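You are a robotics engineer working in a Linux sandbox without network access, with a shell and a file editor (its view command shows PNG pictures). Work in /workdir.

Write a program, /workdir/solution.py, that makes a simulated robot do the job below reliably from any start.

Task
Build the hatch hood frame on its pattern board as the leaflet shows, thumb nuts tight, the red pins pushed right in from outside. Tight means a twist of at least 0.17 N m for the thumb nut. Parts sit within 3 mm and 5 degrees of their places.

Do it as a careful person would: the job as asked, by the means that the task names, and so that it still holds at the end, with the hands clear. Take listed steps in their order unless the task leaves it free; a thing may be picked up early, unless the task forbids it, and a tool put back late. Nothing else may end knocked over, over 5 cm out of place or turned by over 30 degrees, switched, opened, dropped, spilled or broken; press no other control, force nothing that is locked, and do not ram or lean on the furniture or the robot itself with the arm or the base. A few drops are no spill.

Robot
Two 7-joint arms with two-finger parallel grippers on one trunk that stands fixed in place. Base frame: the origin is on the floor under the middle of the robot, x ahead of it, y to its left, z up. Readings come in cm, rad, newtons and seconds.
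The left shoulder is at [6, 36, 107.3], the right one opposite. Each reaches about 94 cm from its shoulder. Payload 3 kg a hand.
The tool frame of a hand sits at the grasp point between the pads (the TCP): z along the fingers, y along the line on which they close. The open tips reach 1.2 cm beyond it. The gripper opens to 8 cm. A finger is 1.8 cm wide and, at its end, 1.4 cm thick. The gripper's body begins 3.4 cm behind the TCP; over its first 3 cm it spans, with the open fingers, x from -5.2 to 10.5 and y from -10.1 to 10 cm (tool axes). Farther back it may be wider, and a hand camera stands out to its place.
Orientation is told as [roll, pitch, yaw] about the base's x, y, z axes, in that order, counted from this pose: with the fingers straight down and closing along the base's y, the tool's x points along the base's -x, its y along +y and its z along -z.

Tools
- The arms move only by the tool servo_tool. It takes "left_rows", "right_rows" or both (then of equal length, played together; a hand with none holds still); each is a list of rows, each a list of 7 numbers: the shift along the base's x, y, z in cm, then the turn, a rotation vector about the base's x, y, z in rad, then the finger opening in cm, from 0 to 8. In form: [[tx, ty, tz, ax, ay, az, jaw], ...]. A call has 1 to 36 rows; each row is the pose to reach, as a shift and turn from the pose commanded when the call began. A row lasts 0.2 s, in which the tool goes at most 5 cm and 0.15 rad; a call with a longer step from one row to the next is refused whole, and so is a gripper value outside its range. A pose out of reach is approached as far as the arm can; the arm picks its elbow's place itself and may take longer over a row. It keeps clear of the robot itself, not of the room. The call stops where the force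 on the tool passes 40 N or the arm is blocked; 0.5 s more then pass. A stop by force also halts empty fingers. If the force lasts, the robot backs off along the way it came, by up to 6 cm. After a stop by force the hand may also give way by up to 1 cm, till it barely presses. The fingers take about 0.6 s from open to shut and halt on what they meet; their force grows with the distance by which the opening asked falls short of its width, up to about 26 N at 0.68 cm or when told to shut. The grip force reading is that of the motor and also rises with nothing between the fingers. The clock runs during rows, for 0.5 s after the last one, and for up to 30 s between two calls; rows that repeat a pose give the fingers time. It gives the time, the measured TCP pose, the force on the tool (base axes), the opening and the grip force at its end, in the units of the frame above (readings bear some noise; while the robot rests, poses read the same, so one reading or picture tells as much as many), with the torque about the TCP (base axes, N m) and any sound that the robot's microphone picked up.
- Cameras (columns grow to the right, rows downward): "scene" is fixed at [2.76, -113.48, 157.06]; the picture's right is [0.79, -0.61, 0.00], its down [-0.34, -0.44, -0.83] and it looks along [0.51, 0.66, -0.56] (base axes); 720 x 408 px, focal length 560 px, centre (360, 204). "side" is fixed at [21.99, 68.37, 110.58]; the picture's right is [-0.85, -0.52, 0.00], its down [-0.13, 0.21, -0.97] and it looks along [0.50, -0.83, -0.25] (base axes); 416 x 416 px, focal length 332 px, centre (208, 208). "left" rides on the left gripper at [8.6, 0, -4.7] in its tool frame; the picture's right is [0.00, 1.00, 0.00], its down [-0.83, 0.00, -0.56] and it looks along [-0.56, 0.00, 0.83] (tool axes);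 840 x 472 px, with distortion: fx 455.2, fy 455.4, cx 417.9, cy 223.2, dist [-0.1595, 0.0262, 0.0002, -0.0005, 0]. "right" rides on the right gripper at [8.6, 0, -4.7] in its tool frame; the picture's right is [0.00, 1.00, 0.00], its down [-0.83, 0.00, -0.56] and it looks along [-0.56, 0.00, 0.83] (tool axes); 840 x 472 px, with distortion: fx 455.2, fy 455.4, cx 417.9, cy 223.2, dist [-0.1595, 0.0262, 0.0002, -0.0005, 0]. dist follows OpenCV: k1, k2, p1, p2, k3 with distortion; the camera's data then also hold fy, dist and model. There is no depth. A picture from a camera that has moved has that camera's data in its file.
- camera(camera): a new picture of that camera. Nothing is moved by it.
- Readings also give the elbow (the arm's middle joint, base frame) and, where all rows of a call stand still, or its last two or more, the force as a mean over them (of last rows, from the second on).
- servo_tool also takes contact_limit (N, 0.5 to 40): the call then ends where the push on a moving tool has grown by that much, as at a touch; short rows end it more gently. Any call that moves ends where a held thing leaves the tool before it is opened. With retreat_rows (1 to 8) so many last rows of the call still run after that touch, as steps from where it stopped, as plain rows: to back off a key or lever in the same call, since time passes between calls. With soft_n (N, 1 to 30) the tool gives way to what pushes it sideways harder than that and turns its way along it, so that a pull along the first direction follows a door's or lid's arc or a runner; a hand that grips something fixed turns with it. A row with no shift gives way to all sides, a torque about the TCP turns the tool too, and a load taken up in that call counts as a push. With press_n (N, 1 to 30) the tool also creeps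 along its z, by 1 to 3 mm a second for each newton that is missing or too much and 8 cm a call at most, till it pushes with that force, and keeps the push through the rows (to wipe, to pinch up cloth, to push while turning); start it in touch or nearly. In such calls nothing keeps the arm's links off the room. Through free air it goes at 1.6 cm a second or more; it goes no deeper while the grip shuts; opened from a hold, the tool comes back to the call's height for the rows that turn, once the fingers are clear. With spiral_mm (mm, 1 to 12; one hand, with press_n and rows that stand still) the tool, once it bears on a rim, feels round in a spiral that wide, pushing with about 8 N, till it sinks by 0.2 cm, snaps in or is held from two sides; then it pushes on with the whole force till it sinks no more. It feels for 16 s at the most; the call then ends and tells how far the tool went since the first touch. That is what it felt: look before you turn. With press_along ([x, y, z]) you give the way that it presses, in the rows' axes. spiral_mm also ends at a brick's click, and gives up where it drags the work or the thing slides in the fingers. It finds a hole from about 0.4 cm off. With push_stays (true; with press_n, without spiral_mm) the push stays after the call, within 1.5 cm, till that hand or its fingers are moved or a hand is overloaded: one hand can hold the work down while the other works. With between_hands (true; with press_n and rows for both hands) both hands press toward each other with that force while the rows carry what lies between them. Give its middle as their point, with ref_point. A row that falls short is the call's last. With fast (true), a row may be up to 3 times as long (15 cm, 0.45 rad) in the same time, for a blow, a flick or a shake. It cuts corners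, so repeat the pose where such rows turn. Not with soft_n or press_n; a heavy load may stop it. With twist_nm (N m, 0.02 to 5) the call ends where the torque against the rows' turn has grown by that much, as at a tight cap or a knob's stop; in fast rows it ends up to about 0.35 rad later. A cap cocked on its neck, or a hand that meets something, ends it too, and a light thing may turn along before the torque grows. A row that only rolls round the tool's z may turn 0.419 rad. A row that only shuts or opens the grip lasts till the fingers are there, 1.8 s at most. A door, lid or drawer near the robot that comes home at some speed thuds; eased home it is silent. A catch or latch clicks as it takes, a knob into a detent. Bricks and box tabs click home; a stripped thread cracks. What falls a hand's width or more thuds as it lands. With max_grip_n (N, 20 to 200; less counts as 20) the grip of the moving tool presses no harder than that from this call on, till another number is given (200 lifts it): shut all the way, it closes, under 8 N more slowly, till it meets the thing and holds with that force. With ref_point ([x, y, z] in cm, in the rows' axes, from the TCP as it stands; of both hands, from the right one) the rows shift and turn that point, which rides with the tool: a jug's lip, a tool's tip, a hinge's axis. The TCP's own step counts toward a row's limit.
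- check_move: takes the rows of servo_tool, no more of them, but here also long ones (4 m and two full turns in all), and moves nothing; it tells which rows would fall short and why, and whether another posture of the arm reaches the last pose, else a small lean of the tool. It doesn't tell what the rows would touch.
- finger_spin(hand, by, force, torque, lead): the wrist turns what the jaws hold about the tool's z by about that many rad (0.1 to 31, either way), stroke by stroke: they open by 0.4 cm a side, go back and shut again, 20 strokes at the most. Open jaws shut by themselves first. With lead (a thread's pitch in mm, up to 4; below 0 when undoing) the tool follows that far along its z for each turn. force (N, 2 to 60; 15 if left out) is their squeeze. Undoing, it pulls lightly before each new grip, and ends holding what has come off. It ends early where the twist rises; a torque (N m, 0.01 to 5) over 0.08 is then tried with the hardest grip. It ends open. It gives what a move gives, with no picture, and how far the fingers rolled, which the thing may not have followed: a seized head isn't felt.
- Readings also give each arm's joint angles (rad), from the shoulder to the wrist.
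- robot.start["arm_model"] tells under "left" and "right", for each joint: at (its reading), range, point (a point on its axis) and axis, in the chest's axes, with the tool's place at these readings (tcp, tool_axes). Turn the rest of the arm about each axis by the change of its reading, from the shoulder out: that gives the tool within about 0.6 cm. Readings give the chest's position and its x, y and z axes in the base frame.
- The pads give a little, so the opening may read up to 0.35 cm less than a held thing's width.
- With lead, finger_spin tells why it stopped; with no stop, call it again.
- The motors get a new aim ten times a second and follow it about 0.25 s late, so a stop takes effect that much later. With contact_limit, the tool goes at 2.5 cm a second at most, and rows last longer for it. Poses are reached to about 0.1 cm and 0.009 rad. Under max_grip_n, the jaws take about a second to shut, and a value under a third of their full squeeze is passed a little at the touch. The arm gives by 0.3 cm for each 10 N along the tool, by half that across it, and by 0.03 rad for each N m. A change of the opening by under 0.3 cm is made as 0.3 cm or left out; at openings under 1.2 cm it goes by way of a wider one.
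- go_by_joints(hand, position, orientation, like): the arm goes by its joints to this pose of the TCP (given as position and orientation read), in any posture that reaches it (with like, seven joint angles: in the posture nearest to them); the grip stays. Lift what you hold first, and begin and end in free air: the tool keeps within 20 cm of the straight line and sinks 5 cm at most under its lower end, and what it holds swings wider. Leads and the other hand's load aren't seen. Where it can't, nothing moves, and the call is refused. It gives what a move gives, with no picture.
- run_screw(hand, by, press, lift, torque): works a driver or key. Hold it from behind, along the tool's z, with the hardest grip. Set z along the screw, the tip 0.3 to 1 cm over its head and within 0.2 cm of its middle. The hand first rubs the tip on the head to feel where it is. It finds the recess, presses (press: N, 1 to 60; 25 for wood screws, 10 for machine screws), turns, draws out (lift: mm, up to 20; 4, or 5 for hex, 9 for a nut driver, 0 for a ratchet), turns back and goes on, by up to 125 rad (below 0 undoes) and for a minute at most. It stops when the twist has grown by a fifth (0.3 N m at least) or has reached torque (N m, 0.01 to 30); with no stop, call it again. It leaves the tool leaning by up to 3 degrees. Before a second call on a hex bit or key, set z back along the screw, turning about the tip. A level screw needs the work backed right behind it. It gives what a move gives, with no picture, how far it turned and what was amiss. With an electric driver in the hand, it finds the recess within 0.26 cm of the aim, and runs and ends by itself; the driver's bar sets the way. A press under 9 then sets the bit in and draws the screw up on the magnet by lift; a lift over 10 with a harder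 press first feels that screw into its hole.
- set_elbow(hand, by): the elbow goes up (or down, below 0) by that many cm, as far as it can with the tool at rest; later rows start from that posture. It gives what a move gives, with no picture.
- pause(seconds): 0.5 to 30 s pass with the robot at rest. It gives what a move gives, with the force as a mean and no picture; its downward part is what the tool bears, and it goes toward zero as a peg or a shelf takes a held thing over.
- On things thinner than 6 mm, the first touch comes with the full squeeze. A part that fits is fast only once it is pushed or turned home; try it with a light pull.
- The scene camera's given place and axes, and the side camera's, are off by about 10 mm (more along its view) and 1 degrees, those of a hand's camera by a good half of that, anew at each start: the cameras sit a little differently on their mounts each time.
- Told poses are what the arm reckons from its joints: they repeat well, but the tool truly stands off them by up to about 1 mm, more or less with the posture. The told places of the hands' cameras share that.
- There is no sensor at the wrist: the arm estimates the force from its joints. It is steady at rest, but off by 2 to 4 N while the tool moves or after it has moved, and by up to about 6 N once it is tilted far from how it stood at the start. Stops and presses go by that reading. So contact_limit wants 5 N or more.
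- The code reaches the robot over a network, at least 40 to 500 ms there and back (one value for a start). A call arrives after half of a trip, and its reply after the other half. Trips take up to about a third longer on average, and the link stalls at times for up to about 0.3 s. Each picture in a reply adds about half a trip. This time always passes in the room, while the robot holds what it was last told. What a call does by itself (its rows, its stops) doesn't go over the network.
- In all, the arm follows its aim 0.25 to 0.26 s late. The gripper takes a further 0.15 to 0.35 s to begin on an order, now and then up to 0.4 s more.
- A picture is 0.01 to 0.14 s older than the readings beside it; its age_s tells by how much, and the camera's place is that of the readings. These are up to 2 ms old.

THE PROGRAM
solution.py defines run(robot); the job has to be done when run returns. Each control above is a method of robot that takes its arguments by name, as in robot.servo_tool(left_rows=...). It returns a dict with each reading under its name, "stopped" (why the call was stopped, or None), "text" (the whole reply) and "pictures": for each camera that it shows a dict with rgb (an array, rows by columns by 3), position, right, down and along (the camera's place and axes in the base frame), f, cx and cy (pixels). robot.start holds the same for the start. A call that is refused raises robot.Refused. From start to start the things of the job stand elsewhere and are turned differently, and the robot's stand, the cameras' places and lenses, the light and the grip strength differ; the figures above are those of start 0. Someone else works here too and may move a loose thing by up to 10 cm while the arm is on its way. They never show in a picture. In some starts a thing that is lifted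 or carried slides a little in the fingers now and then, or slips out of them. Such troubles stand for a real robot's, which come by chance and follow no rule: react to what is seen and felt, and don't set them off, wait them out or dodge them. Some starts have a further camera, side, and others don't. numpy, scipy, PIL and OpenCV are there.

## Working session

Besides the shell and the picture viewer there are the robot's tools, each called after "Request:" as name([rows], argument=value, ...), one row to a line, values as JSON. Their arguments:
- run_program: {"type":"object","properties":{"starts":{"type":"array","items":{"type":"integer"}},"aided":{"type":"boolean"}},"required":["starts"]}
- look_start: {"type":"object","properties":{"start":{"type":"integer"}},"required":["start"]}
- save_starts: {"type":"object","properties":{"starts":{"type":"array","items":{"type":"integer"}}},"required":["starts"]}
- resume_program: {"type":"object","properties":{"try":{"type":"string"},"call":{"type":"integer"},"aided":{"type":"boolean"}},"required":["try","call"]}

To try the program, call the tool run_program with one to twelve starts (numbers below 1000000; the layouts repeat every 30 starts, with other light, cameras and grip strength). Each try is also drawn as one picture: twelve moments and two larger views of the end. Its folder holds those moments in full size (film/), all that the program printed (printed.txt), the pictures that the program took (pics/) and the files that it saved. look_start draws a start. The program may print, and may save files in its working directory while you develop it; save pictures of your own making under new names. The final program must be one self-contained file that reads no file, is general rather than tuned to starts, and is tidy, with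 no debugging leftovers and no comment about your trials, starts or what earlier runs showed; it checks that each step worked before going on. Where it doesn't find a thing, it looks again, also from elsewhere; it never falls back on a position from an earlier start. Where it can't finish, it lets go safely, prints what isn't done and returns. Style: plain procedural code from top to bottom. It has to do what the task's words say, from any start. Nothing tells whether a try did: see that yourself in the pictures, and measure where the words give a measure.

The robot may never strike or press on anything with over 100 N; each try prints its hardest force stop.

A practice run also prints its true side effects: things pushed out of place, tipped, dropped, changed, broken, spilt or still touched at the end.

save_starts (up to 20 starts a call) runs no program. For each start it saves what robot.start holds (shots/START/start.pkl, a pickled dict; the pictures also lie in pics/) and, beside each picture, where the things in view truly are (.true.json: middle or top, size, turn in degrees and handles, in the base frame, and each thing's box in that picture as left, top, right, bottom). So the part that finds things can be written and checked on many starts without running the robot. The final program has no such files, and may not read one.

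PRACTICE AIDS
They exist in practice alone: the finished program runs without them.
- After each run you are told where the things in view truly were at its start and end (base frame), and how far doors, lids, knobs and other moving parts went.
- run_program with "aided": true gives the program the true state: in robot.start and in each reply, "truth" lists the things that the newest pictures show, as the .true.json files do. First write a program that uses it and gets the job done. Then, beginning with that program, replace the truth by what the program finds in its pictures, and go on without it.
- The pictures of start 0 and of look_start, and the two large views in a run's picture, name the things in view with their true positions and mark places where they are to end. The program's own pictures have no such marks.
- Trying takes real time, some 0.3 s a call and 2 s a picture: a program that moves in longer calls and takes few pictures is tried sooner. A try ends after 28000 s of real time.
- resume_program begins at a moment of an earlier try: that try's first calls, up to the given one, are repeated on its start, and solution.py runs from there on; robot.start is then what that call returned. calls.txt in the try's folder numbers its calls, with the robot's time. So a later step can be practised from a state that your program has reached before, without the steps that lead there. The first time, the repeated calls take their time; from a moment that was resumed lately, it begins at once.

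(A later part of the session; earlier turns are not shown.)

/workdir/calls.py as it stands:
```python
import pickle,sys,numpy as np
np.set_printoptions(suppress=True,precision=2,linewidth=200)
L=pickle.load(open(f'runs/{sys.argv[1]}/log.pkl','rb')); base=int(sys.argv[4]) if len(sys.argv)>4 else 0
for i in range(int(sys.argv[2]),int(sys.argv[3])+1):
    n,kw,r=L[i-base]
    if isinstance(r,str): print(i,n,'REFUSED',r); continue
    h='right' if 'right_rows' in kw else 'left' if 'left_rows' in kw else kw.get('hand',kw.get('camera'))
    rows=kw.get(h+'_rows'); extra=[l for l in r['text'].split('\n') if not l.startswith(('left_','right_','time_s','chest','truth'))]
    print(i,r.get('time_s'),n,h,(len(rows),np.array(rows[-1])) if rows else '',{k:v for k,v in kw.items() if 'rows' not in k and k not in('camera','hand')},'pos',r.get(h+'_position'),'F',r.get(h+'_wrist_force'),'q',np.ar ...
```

```bash
cd /workdir; cat src/9_job.py; cat build.py; cat exp/one.py exp/go.py exp/full.py
```

```text
# ---------------------------------------------------------------- the job

PLACES = [(1, 1), (1, -1), (-1, 1), (-1, -1)]
STEPS = ([("pad", 0, -1), ("pad", 0, 1)] + [(kind, *place) for kind in ("mount", "nut") for place in PLACES]
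         + [("bow", 1, 0), ("bow", -1, 0)] + [("pin", *place) for place in PLACES] + [("batten", 0, sy) for sy in (1, 0, -1)])


def built(kind, near):
    """The built part of this kind that is nearest to a place on the board."""
    return min((thing for thing in things if thing["kind"] == kind and thing["built"]),
               key=lambda thing: norm(thing["pose"][:3, 3] - transform(bench["board"], near)))


def mount_pose(on_stud, pad):
    """A mount's pose that shares the misfit between the stud and the pad's peg, and has its fork a bow's width from the one opposite."""
    peg = min(transform(inv(on_stud) @ pad, [(s * 8.3, 0, PAD_THICKNESS) for s in SIGNS]) - 2.5 * X, key=norm)
    forks = [transform(inv(on_stud) @ thing["pose"], FORK_OFFSET * X) for thing in things if thing["kind"] == "mount" and thing["built"]]
    fork = np.clip(sum(y - 2 * STUD_Y * np.sign(y) for x, y, _ in forks if x > 0) / 2, -0.06, 0.06)
    share = 2.5 / FORK_OFFSET
    stud = (peg[1] - share * fork) / (2 - share)
    return on_stud @ flat(peg[0] / 2, stud, 0, (fork - stud) / FORK_OFFSET)


def goals_for(kind, sx, sy):
    """The poses in which a part may fill its place, by the parts that it sits on, and the way out from there."""
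    board, stud = bench["board"], (sx * STUD_X, sy * STUD_Y, PAD_THICKNESS)
    if kind == "pad":
        return [{"pose": board @ flat(0, sy * STUD_Y, 0, yaw), "way": 3.5 * Z, "aside": (0, -4.5 * sy, 1.5)} for yaw in (0, pi)]
    if kind == "mount":
        return [{"pose": mount_pose(board @ flat(*stud, (sx < 0) * pi), built("pad", stud)["pose"]), "way": 2.3 * Z}]
    if kind == "nut":
        return [{"pose": board @ rigid(stud) @ rigid(1.3 * Z), "way": 1.0 * Z}]
    if kind == "bow":
        left, right = (transform(built("mount", (sx * STUD_X, s * STUD_Y, 0))["pose"], (FORK_OFFSET, 0, PLATE_THICKNESS)) for s in SIGNS)
        return [{"pose": frame((left + right) / 2, Z, s * (left - right)), "way": 3.3 * Z} for s in SIGNS]
    if kind == "pin":
        side = sx * sy
        pose = built("mount", stud)["pose"] @ flat(FORK_OFFSET, side * FORK_HALF_WIDTH, PIN_HEIGHT, -side * pi / 2)
        return [{"pose": pose @ rigid(turn=roll * X), "way": -2.9 * pose[:3, 0]} for roll in np.arange(-7, 8) / 10]
    pegs = []
    for s in SIGNS:
        bow = built("bow", (s * 11, 0, 0))["pose"]
        x, y, _ = transform(bow, (0, sy * PEG_SPACING * np.sign(bow[:3, 1] @ board[:3, 1]), BOW_HEIGHT + 1))
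        pegs.append(np.array([x, y, board[2, 3] + PAD_THICKNESS + PLATE_THICKNESS + BOW_HEIGHT + 1]))
    return [{"pose": frame(np.mean(pegs, 0), Z, s * cross(Z, pegs[0] - pegs[1])), "way": 2 * Z} for s in SIGNS]


def best_move(moves, failed):
    """The cheapest move for which there is a way, or None. A grip like one that has failed counts for less."""
    def cost_of(option):
        cost, _, hand, grip, _ = option
        alike = sum(hand == other and norm(turn_between(grip["pose"], pose)) < 0.25 for other, pose in failed)
        return cost + 0.4 * alike ** 2 if alike < 3 else np.inf

    return next((option[1:] for option in sorted(moves, key=cost_of)[:25] if cost_of(option) < np.inf and has_way(*option[1:])), None)


def choose(parts, goals, failed):
    """The next move: straight to a goal, else to a resting place, else to right a fallen part. The hand's own camera comes first."""
    for uses, relay in itertools.product((["fit"], ["fit", "watched"]), (False, True)):
        moves = [option for part in parts for option in plan(part, goals, uses, resting_places(part) if relay else ())]
        if choice := best_move(moves, failed):
            return choice
    return best_move([option for part in parts if tilt_of(part["pose"]) > 0.01 for option in plan_righting(part)], failed)


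def check_built(part, viewer, pose):
    """Measures a part that has been let go, and counts it as built if it sits at the pose."""
    kind, about, views = part["kind"], pose[:3, 3], [look(viewer)]
    if kind == "bow":
        park(OTHER[viewer])
        spots = transform(pose, [(0, s * 9, z) for s in SIGNS for z in (3, 16)])
        views += filter(None, [observe(viewer, spots, (25, 31, 37), views, 0.3, part)])
    if kind in ("nut", "pin"):
        part["pose"] = pose
    spread = np.array([0.1, 0.1, 0.05, 0.03 if kind == "pin" else 0.005, 0.005, 0.02])
    seen = measure(part, [anchor(view, about) for view in views], np.eye(4), spread, spread * (4, 4, 10, 6, 6, 3))
    note("built", kind, seen, *misfit(part, pose))
    show_truth(kind)
    if not seen or not sits_at(part, pose):
        raise Trouble(f"the {kind} does not sit right")
    if kind in ("pad", "mount"):
        offset = inv(pose) @ part["pose"]
        part["pose"] = pose @ flat(*offset[:2, 3], 0, yaw_of(offset))
    elif kind != "bow":
        part["pose"] = pose
    part["built"] = True


def finish(part, viewer, goal):
    """Tightens a part that has been put in if it is a nut, and checks it."""
    pose = goal["pose"]
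    if part["kind"] == "nut":
        pose = part["pose"] = shifted(pose, -0.8 * Z)
        viewer = tighten(part)
    check_built(part, viewer, pose)


def carry_out(part, hand, grip, goal, final):
    """Takes a part to its goal, or to a stop on the way there."""
    part["hints"] = [part["pose"], goal["pose"]]
    park(OTHER[hand])
    take(part, hand, grip)
    if final:
        fit_in(part, hand, grip, goal)
        finish(part, OTHER[hand] if part["kind"] == "bow" else hand, goal)
    else:
        put_down(part, hand, grip, goal["pose"])
        if grip["use"] == "right" or not sees_resting(part, hand, grip):
            find_again(part)


def recover(part, goal, may_stay):
    """After a mishap, frees the hands and finds the part. If it is at the goal after all, it is finished there."""
    for hand in HANDS:
        empty(hand)
    viewer = find_again(part)
    shift, turn = misfit(part, goal["pose"]) if goal else (9 * X, 9 * X)
    way = unit(goal["way"]) if goal else Z
    if norm(cross(shift, way)) < 0.45 and norm(turn) < 0.2 and -2.2 < shift @ way < 1.2:
        if part["kind"] == "nut" or may_stay and abs(shift @ way) < 0.35:
            finish(part, viewer, goal)
        elif part["kind"] == "pin":
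            part.update(pose=shifted(goal["pose"], -(shift @ way) * way), way=goal["way"])


def build(kind, sx, sy):
    """Fills one place of the frame. A part that has been handled is kept to, as it may lie in the way."""
    loose = [thing for thing in things if thing["kind"] == kind and not thing["built"]]
    goals, failed, part, goal, mishaps = goals_for(kind, sx, sy), [], None, None, 0
    for _ in range(16):
        try:
            if mishaps:
                recover(part, goal, mishaps == 1)
                mishaps = 0
            else:
                choice = (choose([one for one in loose if one is part], goals, failed) or choose(loose, goals, failed)
                          or best_move([option for one in loose for option in plan_clearing(one)], failed))
                if choice is None:
                    break
                part, hand, grip, target = choice
                goal = target if any(target is one for one in goals) else None
                note("=====plan", kind, sx, sy, hand, grip["use"], p6(grip["pose"]), "from", p6(part["pose"]), "to", p6(target["pose"]), goal is None)
                carry_out(part, hand, grip, target, goal is not None)
        except Trouble as trouble:
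            print(f"Trying again, as {trouble}.")
            note("TROUBLE", trouble)
            show_truth(kind)
            save_state("t%d" % rig["readings"]["time_s"])
            failed += [] if mishaps else [(hand, grip["pose"])]
            mishaps += 1
        if part and part["built"]:
            return
        if mishaps > 3:
            break
    raise Trouble(f"no way was found to fit a {kind}")


def withdraw():
    """Sets down what is held and takes the hands clear."""
    for action, hand in itertools.product((empty, park), HANDS):
        try:
            action(hand)
        except Trouble as trouble:
            print(f"The {hand} hand stays where it is, as {trouble}.")


def run(robot):
    rig.update(robot=robot, readings=dict(robot.start), view={}, opening=dict.fromkeys(HANDS, 8.0),
               held=dict.fromkeys(HANDS), camera_error=dict.fromkeys(HANDS, np.eye(4)),
               drift=dict.fromkeys(HANDS, np.zeros(3)), camera_offsets={hand: [] for hand in HANDS})
    rig["pose"] = {hand: read_pose(hand) for hand in HANDS}
    things.clear()
    done = 0
    try:
        survey()
        save_state("s0")
        for step in STEPS:
            build(*step)
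            done += 1
            save_state("s%d" % done)
        print("The frame is built.")
    except Exception as error:
        note("CRASH", __import__("traceback").format_exc())
        save_state("crash")
        left = [kind for kind, _, _ in STEPS[done:]]
        print(f"Stopped, as {error}. Not fitted:", ", ".join(f"{left.count(kind)} x {kind}" for kind in dict.fromkeys(left)))
    if things:
        withdraw()
import sys,glob,base64,re,pickle
src=''.join(open(f).read() for f in sorted(glob.glob('/workdir/src/[0-9]*.py')))
args=sys.argv[1:]
if args:
    state=[a for a in args if a.endswith('.pkl')]
    src=src.replace('def run(robot):','def real_run(robot):')+open('/workdir/devkit.py').read()+''.join(open(f).read() for f in args if f.endswith('.py'))
    if state:
        src+='_STATE=%r\n'%base64.b64encode(open(state[0],'rb').read()); print('resume at call',pickle.load(open(state[0],'rb'))[3:])
else:
    src=re.sub(r'(?m)^ *(note|save_state|show_truth)\(.*\n','',src)
open('/workdir/solution.py','w').write(src)
compile(src,'solution.py','exec'); print(len(src.splitlines()),'lines')
def dev_run(robot):
    load_state(robot)
    k=sum(t['built'] for t in things)-1
    build(*STEPS[k]); save_state('s%d'%(k+1))
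    withdraw()
def dev_run(robot):
    load_state(robot)
    n=sum(t['built'] for t in things)-1
    for k in range(n,len(STEPS)):
        build(*STEPS[k]); save_state('s%d'%(k+1))
    withdraw()
def dev_run(robot):
    real_run(robot)
```

```bash
cd /workdir; grep -vE '!!|cand|anchor' runs/022_start20/notes.txt | cut -c1-220 | sed -n 1,130p
```

```text
 759   1766 p2 =====plan bow -1 0 left watched [ 0.     0.    15.     3.142  0.     1.571] from [73.956 24.771 74.703  0.     0.     1.57 ] to [ 64.874 -11.151  76.803   0.      0.      0.005] False
 761   1772 p3 measure bow 0.598 169 [ 0.103  0.05  -0.021  0.     0.     0.002] near 0.60 far 0.60 colour 1.00
 763   1775 p3 feel False 0.037 [-0.4 -0.7  0. ]
 764   1777 p3 shut 2.16 36.2 [-0.3 -0.5  0. ]
 772   1797 p5 measure bow 0.592 1073 [ 0.109 -0.236  0.021 -0.001  0.     0.007] near 0.59 far 0.59 colour 1.00
 772   1797 p5 align [-0.11   0.236 -1.521] [ 0.001 -0.    -0.007]
 774   1799 p6 measure bow 0.584 598 [-0.008 -0.05   0.028  0.001  0.001 -0.002] near 0.58 far 0.58 colour 1.00
 774   1799 p6 align [ 0.008  0.05  -0.028] [-0.001 -0.001  0.002]
 776   1801 p7 measure bow 0.568 600 [ 0.011 -0.079 -0.002 -0.004  0.001 -0.002] near 0.57 far 0.56 colour 1.00
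 776   1801 p7 align [-0.011  0.079  0.002] [ 0.004 -0.001  0.002]
 778   1802 p8 measure bow 0.565 599 [-0.    -0.039  0.016 -0.002  0.002 -0.002] near 0.57 far 0.57 colour 1.00
 778   1802 p8 align [ 0.     0.039 -0.016] [ 0.002 -0.002  0.002]
 779   1804 p8 feel True 2.879 [-0.1 -1.1 -2.1]
 780   1806 p8 feel True 2.879 [-0.3 -0.5 -2.3]
 782   1809 p8 feel True 2.969 [-1.1 -0.2 -2.5]
 783   1810 p8 feel True 2.949 [-0.7 -0.3 -2.2]
 783   1810 p8 worked [-0.001  0.13   0.   ] 2.949 [ 64.73 -10.85  94.54]
 785   1813 p8 feel True 2.709 [-1.4 -1.5 -1.1]
 786   1814 p8 feel True 2.719 [-1.8 -3.8 -0.6]
 786   1814 p8 worked [ 0.001 -0.13  -0.   ] 2.719 [ 64.77 -11.12  94.31]
 788   1818 p8 feel True 3.059 [-0.9 -0.2 -2.3]
 788   1818 p8 worked [-0.001  0.28   0.   ] 3.059 [ 64.72 -10.62  94.65]
 788   1818 p8 pushed 2.909
 788   1818 p8 not seated 2.909 [ 0.     0.039 -3.316] [ 0.002 -0.002  0.002]
 794   1833 p10 measure bow 0.568 1099 [-0.056  0.071 -0.047  0.004  0.001  0.005] near 0.57 far 0.57 colour 1.00
 794   1833 p10 align [ 0.058 -0.312  0.031] [-0.002 -0.003 -0.003]
 796   1834 p11 measure bow 0.573 543 [-0.027 -0.138 -0.003 -0.008  0.004 -0.004] near 0.57 far 0.58 colour 1.00
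 796   1834 p11 align [0.027 0.138 0.003] [ 0.008 -0.004  0.004]
 798   1836 p12 measure bow 0.561 541 [ 0.014  0.055  0.048  0.004 -0.003  0.002] near 0.56 far 0.57 colour 1.00
 798   1836 p12 align [-0.014 -0.055 -0.048] [-0.004  0.003 -0.002]
 800   1838 p13 measure bow 0.57 540 [ 0.06   0.012 -0.003  0.002 -0.004  0.002] near 0.57 far 0.58 colour 1.00
 800   1838 p13 align [-0.059 -0.012  0.003] [-0.002  0.004 -0.002]
 802   1839 p14 measure bow 0.579 542 [-0.014 -0.107 -0.016 -0.006  0.003 -0.003] near 0.58 far 0.58 colour 1.00
 802   1839 p14 align [0.013 0.107 0.016] [ 0.006 -0.003  0.003]
 804   1841 p15 measure bow 0.553 541 [-0.029  0.118  0.013  0.002  0.004  0.004] near 0.55 far 0.56 colour 1.00
 804   1841 p15 align [ 0.03  -0.118 -0.013] [-0.002 -0.004 -0.004]
 806   1843 p16 measure bow 0.562 544 [ 0.053 -0.043 -0.044 -0.003 -0.004 -0.004] near 0.56 far 0.57 colour 1.00
 807   1845 p16 feel True 2.766 [-0.9 -3.1 -1.9]
 808   1846 p16 feel True 2.746 [-1.2 -3.8 -1.1]
 810   1849 p16 feel True 2.586 [-1.  -1.1 -2.2]
 811   1850 p16 feel True 2.556 [-0.4 -1.5 -1.8]
 811   1850 p16 worked [ 0.001 -0.28  -0.   ] 2.556 [ 64.75 -11.25  94.2 ]
 813   1854 p16 feel True 3.026 [-1.4 -2.2 -1.8]
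 813   1854 p16 worked [-0.001  0.28   0.   ] 3.026 [ 64.76 -10.7   94.67]
 815   1857 p16 feel True 2.866 [-0.6  0.5 -1. ]
 816   1858 p16 feel True 2.936 [-0.7  3.2 -2.2]
 816   1858 p16 worked [ 0.001 -0.13  -0.   ] 2.936 [ 64.8  -11.    94.58]
 816   1858 p16 pushed 2.786
 816   1858 p16 not seated 2.786 [-0.053  0.043 -3.256] [0.003 0.004 0.004]
 822   1873 p18 measure bow 0.585 1109 [-0.249  0.042 -0.096  0.002  0.012 -0.   ] near 0.58 far 0.59 colour 1.00
 822   1873 p18 align [0.195 0.131 0.141] [ 0.    -0.008  0.004]
 824   1875 p19 measure bow 0.578 548 [ 0.043 -0.071 -0.046 -0.007 -0.     0.003] near 0.58 far 0.58 colour 1.00
 824   1875 p19 align [-0.043  0.071  0.046] [ 0.007  0.    -0.003]
 826   1877 p20 measure bow 0.572 545 [ 0.051  0.015  0.075  0.002 -0.003 -0.007] near 0.57 far 0.58 colour 1.00
 826   1877 p20 align [-0.051 -0.015 -0.075] [-0.002  0.003  0.007]
 828   1878 p21 measure bow 0.566 545 [-0.14   0.038 -0.009  0.002  0.005  0.002] near 0.57 far 0.57 colour 1.00
 828   1878 p21 align [ 0.14  -0.037  0.009] [-0.002 -0.005 -0.002]
 830   1880 p22 measure bow 0.563 544 [ 0.067  0.059  0.047  0.004 -0.001  0.002] near 0.56 far 0.56 colour 1.00
 830   1880 p22 align [-0.067 -0.06  -0.047] [-0.004  0.001 -0.002]
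 832   1882 p23 measure bow 0.581 548 [-0.044 -0.129 -0.057 -0.007  0.     0.003] near 0.58 far 0.58 colour 1.00
 832   1882 p23 align [0.043 0.129 0.057] [ 0.007 -0.    -0.003]
 834   1883 p24 measure bow 0.558 544 [ 0.011  0.118  0.051  0.006 -0.001 -0.006] near 0.56 far 0.56 colour 1.00
 835   1885 p24 feel True 2.647 [-0.8 -3.2 -2.1]
 836   1887 p24 feel True 2.597 [-0.6 -4.4 -2. ]
 838   1890 p24 feel True 2.987 [-1.5 -2.2 -1.5]
 838   1890 p24 worked [-0.001  0.28   0.   ] 2.987 [ 64.8  -10.69  94.67]
 840   1893 p24 feel True 2.867 [-1.6  1.8 -0.1]
 841   1894 p24 feel True 2.897 [-0.3  0.9 -1.4]
 841   1894 p24 worked [ 0.001 -0.13  -0.   ] 2.897 [ 64.82 -10.96  94.58]
 843   1898 p24 feel True 2.957 [-2.5 -1.9 -2.5]
 844   1899 p24 feel True 2.897 [-1.5 -2.4 -3.2]
 844   1899 p24 worked [-0.001  0.13   0.   ] 2.897 [ 64.81 -10.92  94.58]
 844   1899 p24 pushed 2.747
 844   1899 p24 not seated 2.747 [-0.01  -0.118 -3.351] [-0.006  0.001  0.006]
 850   1914 p26 measure bow 0.569 1094 [-0.128 -0.02   0.048  0.002  0.009  0.006] near 0.57 far 0.57 colour 1.00
 850   1914 p26 align [ 0.119 -0.229 -0.099] [-0.008 -0.009 -0.   ]
 852   1916 p27 measure bow 0.565 545 [ 0.018 -0.043 -0.023 -0.002 -0.002 -0.   ] near 0.56 far 0.58 colour 1.00
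 852   1916 p27 align [-0.018  0.043  0.023] [0.002 0.002 0.   ]
 853   1918 p27 feel True 2.724 [ 0.4  1.7 -2.2]
 854   1919 p27 feel True 2.694 [ 0.5  3.1 -0.7]
 856   1922 p27 feel True 3.024 [-0.2  0.  -2.2]
 856   1922 p27 worked [ 0.001 -0.28  -0.   ] 3.024 [ 64.8  -11.14  94.68]
 858   1926 p27 feel True 2.694 [-1.2  0.5 -0.7]
 859   1927 p27 feel True 2.684 [-1.6  0.6 -1.9]
 859   1927 p27 worked [-0.001  0.13   0.   ] 2.684 [ 64.84 -10.7   94.34]
 861   1930 p27 feel True 3.014 [-0.9  0.2 -2.8]
 861   1930 p27 worked [ 0.001 -0.28  -0.   ] 3.014 [ 64.73 -11.11  94.67]
 861   1930 p27 pushed 2.864
 861   1930 p27 not seated 2.864 [-0.018  0.043 -3.277] [0.002 0.002 0.   ]
 867   1945 p29 measure bow 0.572 1101 [-0.152  0.005 -0.026 -0.003  0.011 -0.001] near 0.57 far 0.57 colour 1.00
 867   1945 p29 TROUBLE the bow did not go in
 867   1945 p29 truth [86.8, -11.0, 85.7]/-90.0 [64.7, -11.2, 88.9]/-90.0
 867   1945 p29 STATE t1945
 870   1958 p29 feel True 1.786 [-0.7 -0.1 -3.7]
 871   1960 p29 feel False 0.296 [ 0.6 -0.5  1.1]
 883   1999 p33 found bow 0.45 [73.774 24.702 74.631  0.006  0.005  1.573]
 883   1999 p33 =====plan bow -1 0 left watched [ 0.     0.    15.    -3.142  0.    -1.571] from [73.837 24.762 74.703  0.     0.     1.573] to [ 64.874 -11.151  76.803   0.      0.     -3.137] False
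 885   2026 p34 measure bow 0.513 169 [ 0.058 -0.143 -0.008  0.     0.    -0.   ] near 0.51 far 0.50 colour 1.00
 887   2029 p34 feel False 0.027 [ 0.  -0.7  2.1]
 888   2031 p34 shut 2.16 35.7 [ 0.  -0.7  2.4]
 896   2050 p36 measure bow 0.586 1106 [-0.178  0.176 -0.195 -0.012  0.006  0.003] near 0.59 far 0.59 colour 1.00
 896   2050 p36 align [-0.178  0.175 -1.305] [-0.012  0.006 -0.003]
 898   2052 p37 measure bow 0.603 599 [-0.078 -0.003 -0.006 -0.001  0.002  0.001] near 0.60 far 0.58 colour 1.00
 898   2052 p37 align [-0.078 -0.003  0.006] [-0.001  0.002 -0.001]
 900   2054 p38 measure bow 0.583 600 [-0.006  0.048  0.026  0.002  0.     0.002] near 0.58 far 0.59 colour 1.00
 900   2054 p38 align [-0.006  0.048 -0.026] [ 0.002  0.    -0.002]
 902   2056 p39 measure bow 0.589 601 [-0.005  0.051  0.021  0.002  0.001 -0.007] near 0.59 far 0.58 colour 1.00
 902   2056 p39 align [-0.005  0.051 -0.021] [0.002 0.001 0.007]
 904   2057 p40 measure bow 0.597 600 [-0.006 -0.007 -0.017 -0.001  0.     0.002] near 0.60 far 0.60 colour 1.00
 904   2057 p40 align [-0.006 -0.007  0.017] [-0.001  0.    -0.002]
 905   2059 p40 feel True 2.837 [-1.  -2.7 -1.4]
 906   2061 p40 feel True 2.807 [-0.1 -3.5 -1.9]
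 908   2064 p40 feel True 2.707 [-1.3 -1.3 -0.9]
 909   2065 p40 feel True 2.707 [-1.5 -1.6 -1.7]
 909   2065 p40 worked [ 0.001 -0.13   0.   ] 2.707 [ 64.77 -10.99  94.53]
 911   2068 p40 feel True 3.037 [ 0.2  0.1 -2.2]
 911   2068 p40 worked [-0.001  0.28  -0.   ] 3.037 [ 64.78 -10.5   94.86]
 913   2072 p40 feel True 2.877 [-1.3  1.3 -0.5]
 914   2073 p40 feel True 2.917 [-1.1  2.  -0.3]
 914   2073 p40 worked [ 0.001 -0.13   0.   ] 2.917 [ 64.79 -10.85  94.74]
 914   2073 p40 pushed 2.767
 914   2073 p40 not seated 2.767 [-0.006 -0.007 -3.283] [-0.001  0.    -0.002]
 921   2088 p42 measure bow 0.588 1124 [ 0.107 -0.035 -0.104  0.001 -0.007 -0.   ] near 0.59 far 0.59 colour 1.00
 921   2088 p42 align [0.101 0.089 0.121] [ 0.001 -0.007 -0.001]
 923   2090 p43 measure bow 0.572 549 [ 0.089 -0.027 -0.003 -0.004 -0.006 -0.   ] near 0.57 far 0.57 colour 1.00
 923   2090 p43 align [ 0.089 -0.027  0.003] [-0.004 -0.006  0.   ]
 925   2092 p44 measure bow 0.57 545 [-0.053 -0.01   0.056 -0.002  0.002 -0.   ] near 0.57 far 0.57 colour 1.00
 925   2092 p44 align [-0.053 -0.01  -0.056] [-0.002  0.002  0.   ]
 926   2094 p44 feel True 2.718 [-0.5 -1.2 -1.7]
 927   2095 p44 feel True 2.678 [-0.7 -2.3  0. ]
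```

```bash
cd /workdir; grep -vE '!!|cand|anchor|feel|align|measure' runs/022_start20/notes.txt | cut -c1-200 | tail -90; cat devkit.py; ls runs/022_start20 | head -50
```

```text
1100   2437 p79 STATE t2436
1115   2489 p83 found bow 0.467 [73.897 24.702 74.797 -0.    -0.005 -1.568]
1115   2489 p83 =====plan bow -1 0 left watched [ 0.     0.    15.    -3.142  0.    -1.571] from [73.899 24.758 74.703  0.     0.    -1.568] to [ 64.874 -11.151  76.803   0.      0.     -3.137] False
1120   2518 p84 shut 2.16 36.3 [0.2 0.6 1.7]
1121   2520 p84 TROUBLE the bow did not come up
1121   2520 p84 truth [86.8, -11.0, 85.7]/-90.0 [74.1, 24.8, 83.9]/0.0
1121   2520 p84 STATE t2519
1134   2562 p88 found bow 0.462 [74.055 24.657 74.7    0.003  0.006  1.57 ]
1134   2562 p88 =====plan bow -1 0 left watched [ 0.     2.75  15.     2.842  0.     1.571] from [74.084 24.729 74.703  0.     0.     1.57 ] to [ 64.874 -11.151  76.803   0.      0.      0.005] False
1140   2591 p89 shut 2.16 35.6 [-0.1  0.   1.1]
1162   2625 p95 worked [-0.001  0.13   0.   ] 2.983 [64.67 -8.24 94.58]
1165   2630 p95 worked [ 0.001 -0.13  -0.   ] 2.763 [64.71 -8.53 94.36]
1167   2633 p95 worked [-0.001  0.28   0.   ] 3.053 [64.66 -8.06 94.65]
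1167   2633 p95 pushed 2.903
1167   2633 p95 not seated 2.903 [-0.     0.012 -3.32 ] [ 0.001 -0.002 -0.005]
1188   2664 p101 worked [ 0.001 -0.28  -0.   ] 2.619 [64.67 -8.75 94.24]
1190   2667 p101 worked [-0.001  0.28   0.   ] 3.029 [64.69 -8.17 94.65]
1194   2673 p101 worked [ 0.001 -0.13  -0.   ] 2.869 [64.78 -8.34 94.49]
1194   2673 p101 pushed 2.719
1194   2673 p101 not seated 2.719 [-0.001  0.037 -3.303] [-0.001  0.001 -0.   ]
1213   2701 p107 worked [-0.001  0.28   0.   ] 2.919 [64.68 -8.03 94.67]
1216   2706 p107 worked [ 0.001 -0.13  -0.   ] 2.849 [64.65 -8.44 94.6 ]
1219   2710 p107 worked [-0.001  0.13   0.   ] 2.799 [64.67 -8.41 94.55]
1219   2710 p107 pushed 2.649
1219   2710 p107 not seated 2.649 [ 0.052 -0.061 -3.304] [-0.004 -0.005  0.001]
1241   2741 p114 worked [ 0.001 -0.28  -0.   ] 2.984 [64.66 -8.48 94.66]
1244   2746 p114 worked [-0.001  0.13   0.   ] 2.944 [64.6  -8.24 94.62]
1247   2750 p114 worked [ 0.001 -0.13  -0.   ] 2.704 [64.59 -8.55 94.38]
1247   2750 p114 pushed 2.554
1247   2750 p114 not seated 2.554 [-0.026 -0.037 -3.27 ] [-0.002  0.003  0.001]
1254   2765 p116 TROUBLE the bow did not go in
1254   2765 p116 truth [86.8, -11.0, 85.7]/-90.0 [64.7, -11.0, 88.9]/-90.0
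1254   2765 p116 STATE t2765
1270   2819 p120 found bow 0.458 [73.942 24.754 74.708  0.003  0.004  1.574]
1270   2819 p120 =====plan bow -1 0 left watched [ 0.     2.75  15.     2.842  0.    -1.571] from [73.972 24.799 74.703  0.     0.     1.574] to [ 64.874 -11.151  76.803   0.      0.     -3.137] False
1276   2853 p121 shut 2.16 35.9 [1.  0.6 1.4]
1291   2880 p124 worked [ 0.001 -0.28   0.   ] 2.972 [ 64.76 -14.24  94.54]
1294   2884 p124 worked [-0.001  0.13  -0.   ] 2.722 [ 64.76 -13.94  94.29]
1296   2888 p124 worked [ 0.001 -0.28   0.   ] 3.002 [ 64.75 -14.31  94.57]
1296   2888 p124 pushed 2.852
1296   2888 p124 not seated 2.852 [-0.007  0.051 -3.288] [ 0.003 -0.001  0.   ]
1312   2906 p128 worked [-0.001  0.13  -0.   ] 2.941 [ 64.68 -13.97  94.51]
1316   2912 p128 worked [ 0.001 -0.13   0.   ] 2.631 [ 64.71 -14.27  94.2 ]
1318   2915 p128 worked [-0.001  0.28  -0.   ] 3.051 [ 64.68 -13.93  94.62]
1318   2915 p128 pushed 2.901
1318   2915 p128 not seated 2.901 [-0.011 -0.007 -3.294] [0.001 0.    0.001]
1335   2935 p132 worked [ 0.001 -0.28   0.   ] 2.469 [ 64.73 -14.37  94.1 ]
1337   2938 p132 worked [-0.001  0.28  -0.   ] 2.959 [ 64.74 -13.74  94.59]
1340   2943 p132 worked [ 0.001 -0.13   0.   ] 2.909 [ 64.8  -14.14  94.54]
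1340   2943 p132 pushed 2.759
1340   2943 p132 not seated 2.759 [ 0.019  0.02  -3.331] [ 0.001 -0.001  0.001]
1357   2963 p136 worked [-0.001  0.28  -0.   ] 2.536 [ 64.62 -14.39  94.08]
1360   2968 p136 worked [ 0.001 -0.28   0.   ] 2.086 [ 64.62 -14.83  93.63]
1364   2974 p136 worked [-0.001  0.28  -0.   ] 2.186 [ 64.52 -14.73  93.73]
1364   2974 p136 pushed 2.036
1364   2974 p136 not seated 2.036 [ 0.036 -0.019 -3.335] [-0.003 -0.001  0.   ]
1371   2982 p138 TROUBLE the bow did not go in
1371   2982 p138 truth [86.8, -11.0, 85.7]/-90.0 [64.6, -11.3, 89.0]/90.0
1371   2982 p138 STATE t2981
1387   3035 p142 found bow 0.502 [74.072 24.858 74.69   0.003 -0.001 -1.571]
1387   3035 p142 =====plan bow -1 0 left watched [ 0.    -2.75  15.     2.842  0.    -1.571] from [74.034 24.87  74.703  0.     0.    -1.571] to [ 64.874 -11.151  76.803   0.      0.     -3.137] False
1392   3065 p143 shut 2.16 35.9 [-0.9  0.2  1.4]
1394   3069 p143 TROUBLE the left hand was stopped on its way
1394   3069 p143 truth [86.8, -11.0, 85.7]/-90.0 [70.7, 21.6, 77.1]/-21.0
1394   3069 p143 STATE t3069
1397   3078 p143 CRASH Traceback (most recent call last):
  File "solution.py", line 2111, in run
    try: dev_run(rec)
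         ~~~~~~~^^^^^
  File "solution.py", line 2119, in dev_run
    build(*STEPS[k]); save_state('s%d'%(k+1))
    ~~~~~^^^^^^^^^^^
  File "solution.py", line 1993, in build
    recover(part, goal, mishaps == 1)
    ~~~~~~~^^^^^^^^^^^^^^^^^^^^^^^^^^
  File "solution.py", line 1976, in recover
    viewer = find_again(part)
  File "solution.py", line 1531, in find_again
    quality, pose = likeliest_pose(part, views, bench_area(spot, size + radius))
                    ~~~~~~~~~~~~~~^^^^^^^^^^^^^^^^^^^^^^^^^^^^^^^^^^^^^^^^^^^^^^
  File "solution.py", line 1110, in likeliest_pose
    found.append(refined(part, best, pose))
                 ~~~~~~~^^^^^^^^^^^^^^^^^^
  File "solution.py", line 1086, in refined
    quality *= colour_share(kind, views, pose, []) * min(1, seen / (0.35 * usual)) * can_rest(part, pose)
                                                            ~~~~~^~~~~~~~~~~~~~~~
ZeroDivisionError: float division by zero

1397   3078 p143 STATE crash
1397   3078 p143 cpu {'OPENBLAS_NUM_THREADS': '1', 'OMP_NUM_THREADS': '1'} 2 291.601 MB 154

# ======== development harness ========
import pickle as _pickle, time as _time, base64 as _b64, copy as _copy
np.set_printoptions(suppress=True,linewidth=200,precision=3)
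def p6(T): return np.r_[T[:3,3],Rotation.from_matrix(T[:3,:3]).as_euler('xyz')]
_DEV={'pics':0,'fits':[],'base':0}
class Recorder:
    def __init__(s,robot): s._r=robot; s.start=robot.start; s.Refused=robot.Refused; s.log=[('start',{},s._slim(robot.start))]
    def _slim(s,r):
        r=dict(r); r['pictures']={k:{**v,'rgb':None} for k,v in r.get('pictures',{}).items()}; return r
    def __getattr__(s,name):
        f=getattr(s._r,name)
        def g(**kw):
            try: r=f(**kw)
            except s.Refused as e:
                s.log.append((name,kw,str(e))); raise
            if name=='camera': _DEV['pics']+=1
            s.log.append((name,kw,s._slim(r)))
            if r.get('stopped') or 'sound' in r.get('text','').lower() or 'hear' in r.get('text','').lower(): note('!!',name,(r.get('stopped') or '')[:110],[l[:120] for l in r.get('text','').split('\n') if 'sound' in l.lower() or 'hear' in l.lower()])
            return r
        return g
    def save(s):
        _pickle.dump(s.log,open('log.pkl','wb'))
def note(*a):
    with open('notes.txt','a') as f:
        print('%4d %6.0f p%d'%(_DEV['base']+len(rig['robot'].log)-1,rig['readings']['time_s'],_DEV['pics']),*[round(x,3) if isinstance(x,float) else x for x in a],file=f)
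def save_state(name):
    keep={k:v for k,v in rig.items() if k not in('robot','view')}
    keep['readings']={k:v for k,v in keep['readings'].items() if k not in('pictures','truth','text')}
    rig['robot'].save(); _pickle.dump((keep,things,bench,_DEV['base']+len(rig['robot'].log)-1),open(name+'.pkl','wb')); note('STATE',name)
def load_state(robot):
    keep,th,be,n=_pickle.loads(_b64.b64decode(_STATE)); rig.update(keep,robot=robot,view={}); things[:]=th; bench.update(be); _DEV['base']=n
    if 'covered' not in bench:
        P=np.vstack([transform(t['pose'],CLOUDS[t['kind']]) for t in things])[:,:2]; bench['covered']=(P.min(0),P.max(0))
    for t in things:
        t.setdefault('hints',[])
        if t['kind']=='nut': t['way']=LIFTS['nut']*Z
        t.setdefault('way',(3.3 if t['kind'] in('pad','bow') else 2.3)*Z)
        if not t['built'] and t['kind'] in GRIPS: t['pose']=rested(t['kind'],t['pose'])
    for h in HANDS: look(h)
def show_truth(kind):
    note('truth',*['%s/%s'%(t['centre'],t.get('yaw')) for t in rig['readings'].get('truth') or [] if t['name'].endswith(kind)])
_make_view=make_view
def make_view(p):
    v=_make_view(p); v['pic']=_DEV['pics']; return v
_fit_pose=fit_pose
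def _keep(x):
    with open('fits.pkl','ab') as f: _pickle.dump(x,f)
def fit_pose(body,views,guess,spread,blockers=(),pivot=np.eye(4)):
    r=_fit_pose(body,views,guess,spread,blockers,pivot)
    if len(views)<=3:
        kind=[k for k in SHAPES if SHAPES[k] is body]
        _keep(dict(kind=kind[0] if kind else 'assembly',body=None if kind else {'edges':body['edges'].astype(np.float32),'solids':body['solids']},views=[{**v,'image':None} for v in views],guess=guess,spread=spread,blockers=list(blockers),pivot=pivot,result=r,call=_DEV['base']+len(rig['robot'].log)-1))
    return r
def dev_begin(robot):
    rig.update(robot=robot,readings=dict(robot.start),opening={h:8.0 for h in HANDS},held={h:None for h in HANDS},
               camera_error={h:np.eye(4) for h in HANDS},camera_offsets={h:[] for h in HANDS},view={},drift={h:np.zeros(3) for h in HANDS})
    rig['pose']={h:read_pose(h) for h in HANDS}
    for h in HANDS:
        if h in robot.start.get('pictures',{}): view_from(h,robot.start['pictures'][h])
def run(robot):
    rec=Recorder(robot)
    try: dev_run(rec)
    except Exception as e:
        import traceback; note('CRASH',traceback.format_exc()); print('CRASH',repr(e)[:150]); save_state('crash')
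    finally:
        import resource; rec.save(); note('cpu',{k:v for k,v in __import__('os').environ.items() if 'THREADS' in k},cv2.getNumThreads(),_time.process_time(),'MB',resource.getrusage(resource.RUSAGE_SELF).ru_maxrss//1024)
calls.txt
crash.pkl
film
film.png
fits.pkl
log.pkl
notes.txt
pics
printed.txt
solution.py
t1945.pkl
t2194.pkl
t2436.pkl
t2519.pkl
t2765.pkl
t2981.pkl
t3069.pkl
```

```bash
cd /workdir; python calls.py 022_start20 1388 1398 757 2>&1 | cut -c1-420; echo; python calls.py 022_start20 1116 1124 757 | cut -c1-420; cat runs/022_start20/printed.txt | tail -20
```

```text
1388 3060.1 servo_tool left (24, array([ -9.29,  -7.98, -15.47,   0.15,  -0.35,   2.33,   3.38])) {} pos [71.3, 23.55, 93.98] F [-0.8, 0.2, 1.3] q [ 0.4   0.54 -0.17  1.66 -0.24  1.03  0.38] left joints allow a turn about the tool's z of: [4.189, -2.269]
1389 None camera left  {} pos None F None q [] 
1390 3061.5 servo_tool left (2, array([-0.02,  0.3 , -0.94,  0.  , -0.  ,  0.  ,  3.38])) {} pos [71.25, 23.79, 93.06] F [-0.9, 0.5, 2.0] q [ 0.4   0.55 -0.17  1.67 -0.24  1.02  0.38] left joints allow a turn about the tool's z of: [4.189, -2.269]
1391 3063.8 servo_tool left (5, array([-0.  ,  1.03, -3.34,  0.  , -0.  ,  0.  ,  3.38])) {'contact_limit': 12} pos [71.29, 24.85, 89.72] F [-0.5, 0.2, 1.4] q [ 0.38  0.59 -0.17  1.7  -0.24  0.95  0.39] left joints allow a turn about the tool's z of: [4.363, -2.269]
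1392 3065.4 servo_tool left (3, array([0., 0., 0., 0., 0., 0., 0.])) {'max_grip_n': 200} pos [71.29, 24.84, 89.72] F [-0.9, 0.2, 1.4] q [ 0.38  0.59 -0.17  1.7  -0.24  0.95  0.39] left joints allow a turn about the tool's z of: [4.363, -2.269]
1393 3067.1 servo_tool left (5, array([ 0. ,  0. ,  3.3,  0. , -0. ,  0. ,  0. ])) {} pos [71.26, 24.88, 92.96] F [-0.4, -0.5, -4.0] q [ 0.38  0.54 -0.17  1.68 -0.24  1.01  0.37] left joints allow a turn about the tool's z of: [4.189, -2.269]
1394 3069.3 servo_tool left (20, array([ -6.42, -33.33,   3.6 ,  -0.  ,   0.  ,  -1.57,   0.  ])) {} pos [69.23, 14.29, 96.67] F [-0.1, 0.5, 0.3] q [ 0.41  0.46 -0.04  1.71 -0.25  0.97  0.03] left joints allow a turn about the tool's z of: [3.84, -2.618] stopped in row 8 (left hand): the held thing left the tool; the commanded pose is now the measured one
1395 3071.2 servo_tool left (3, array([0.  , 0.  , 0.  , 0.  , 0.  , 0.  , 3.38])) {} pos [69.24, 14.29, 96.65] F [-0.5, 0.4, 0.5] q [ 0.41  0.46 -0.04  1.71 -0.25  0.97  0.03] left joints allow a turn about the tool's z of: [3.84, -2.618]
1396 3072.6 servo_tool left (4, array([-0.43, -0.92,  4.38, -0.  , -0.  ,  0.  ,  3.38])) {} pos [68.8, 13.38, 101.07] F [-0.8, -0.2, -0.2] q [ 0.42  0.41 -0.03  1.67 -0.24  1.06  0.03] left joints allow a turn about the tool's z of: [3.84, -2.094]
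1397 3078.3 servo_tool left (20, array([-8.8 , 44.23, -2.15, -0.23,  0.04,  0.49,  3.38])) {} pos [60.01, 57.62, 98.87] F [0.2, 0.0, 0.0] q [-0.11  0.2  -0.28  2.05  0.07  0.91 -0.43] left joints allow a turn about the tool's z of: [3.316, -2.967]
Traceback (most recent call last):
  File "/workdir/calls.py", line 5, in <module>
    n,kw,r=L[i-base]
           ~^^^^^^^^
IndexError: list index out of range

1116 2512.7 servo_tool left (8, array([  7.12,   6.99, -15.25,   0.  ,  -0.  ,  -0.78,   3.38])) {} pos [73.91, 24.7, 94.18] F [0.5, -1.2, 0.4] q [ 0.11  0.56  0.07  1.61 -0.04  0.98  0.19] left joints allow a turn about the tool's z of: [4.189, -2.094]
1117 None camera left  {} pos None F None q [] 
1118 2514.1 servo_tool left (2, array([-0.04,  0.02, -1.  , -0.  , -0.  , -0.  ,  3.38])) {} pos [73.8, 24.72, 93.16] F [1.0, -0.7, 0.8] q [ 0.11  0.56  0.07  1.63 -0.05  0.95  0.19] left joints allow a turn about the tool's z of: [4.189, -2.269]
1119 2516.3 servo_tool left (5, array([ 0.  ,  0.  , -3.5 ,  0.  ,  0.  ,  0.  ,  3.38])) {'contact_limit': 12} pos [73.85, 24.73, 89.73] F [0.5, 0.4, 1.7] q [ 0.11  0.62  0.06  1.64 -0.05  0.88  0.2 ] left joints allow a turn about the tool's z of: [4.189, -2.269]
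1120 2518.0 servo_tool left (3, array([0., 0., 0., 0., 0., 0., 0.])) {'max_grip_n': 200} pos [73.85, 24.73, 89.74] F [0.2, 0.6, 1.7] q [ 0.11  0.62  0.06  1.64 -0.05  0.88  0.2 ] left joints allow a turn about the tool's z of: [4.189, -2.269]
1121 2519.9 servo_tool left (5, array([ 0. ,  0. ,  3.3, -0. ,  0. ,  0. ,  0. ])) {} pos [73.86, 24.72, 92.66] F [-0.4, 0.5, -3.4] q [ 0.11  0.57  0.07  1.63 -0.05  0.94  0.19] left joints allow a turn about the tool's z of: [4.189, -2.269] stopped in row 5 (left hand): the held thing left the tool; the commanded pose is now the measured one
1122 2521.2 servo_tool left (5, array([ 0.  ,  0.  , -3.73, -0.  ,  0.  , -0.  ,  0.  ])) {'contact_limit': 8} pos [73.87, 24.71, 92.4] F [-1.0, 0.0, 0.5] q [ 0.11  0.58  0.07  1.63 -0.05  0.93  0.2 ] left joints allow a turn about the tool's z of: [4.189, -2.269] stopped in row 2 (left hand): the force on the tool changed by as much as was asked; the commanded pose now lies on the row's line, as far along as the too
1123 2522.4 servo_tool left (5, array([ 0.  ,  0.  , -3.47, -0.  ,  0.  , -0.  ,  0.  ])) {'contact_limit': 8} pos [73.87, 24.71, 92.4] F [-0.4, 0.0, 1.1] q [ 0.11  0.58  0.07  1.63 -0.05  0.93  0.2 ] left joints allow a turn about the tool's z of: [4.189, -2.269] stopped in row 2 (left hand): the force on the tool changed by as much as was asked; the commanded pose now lies on the row's line, as far along as the too
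1124 2524.1 servo_tool left (3, array([0.  , 0.  , 0.  , 0.  , 0.  , 0.  , 3.38])) {} pos [73.87, 24.71, 92.4] F [-0.2, -0.3, 1.0] q [ 0.11  0.58  0.07  1.63 -0.05  0.93  0.2 ] left joints allow a turn about the tool's z of: [4.189, -2.269]
Trying again, as the bow did not go in.
Trying again, as the bow did not go in.
Trying again, as the bow did not go in.
Trying again, as the bow did not come up.
Trying again, as the bow did not go in.
Trying again, as the bow did not go in.
Trying again, as the left hand was stopped on its way.
CRASH ZeroDivisionError('float division by zero')
```

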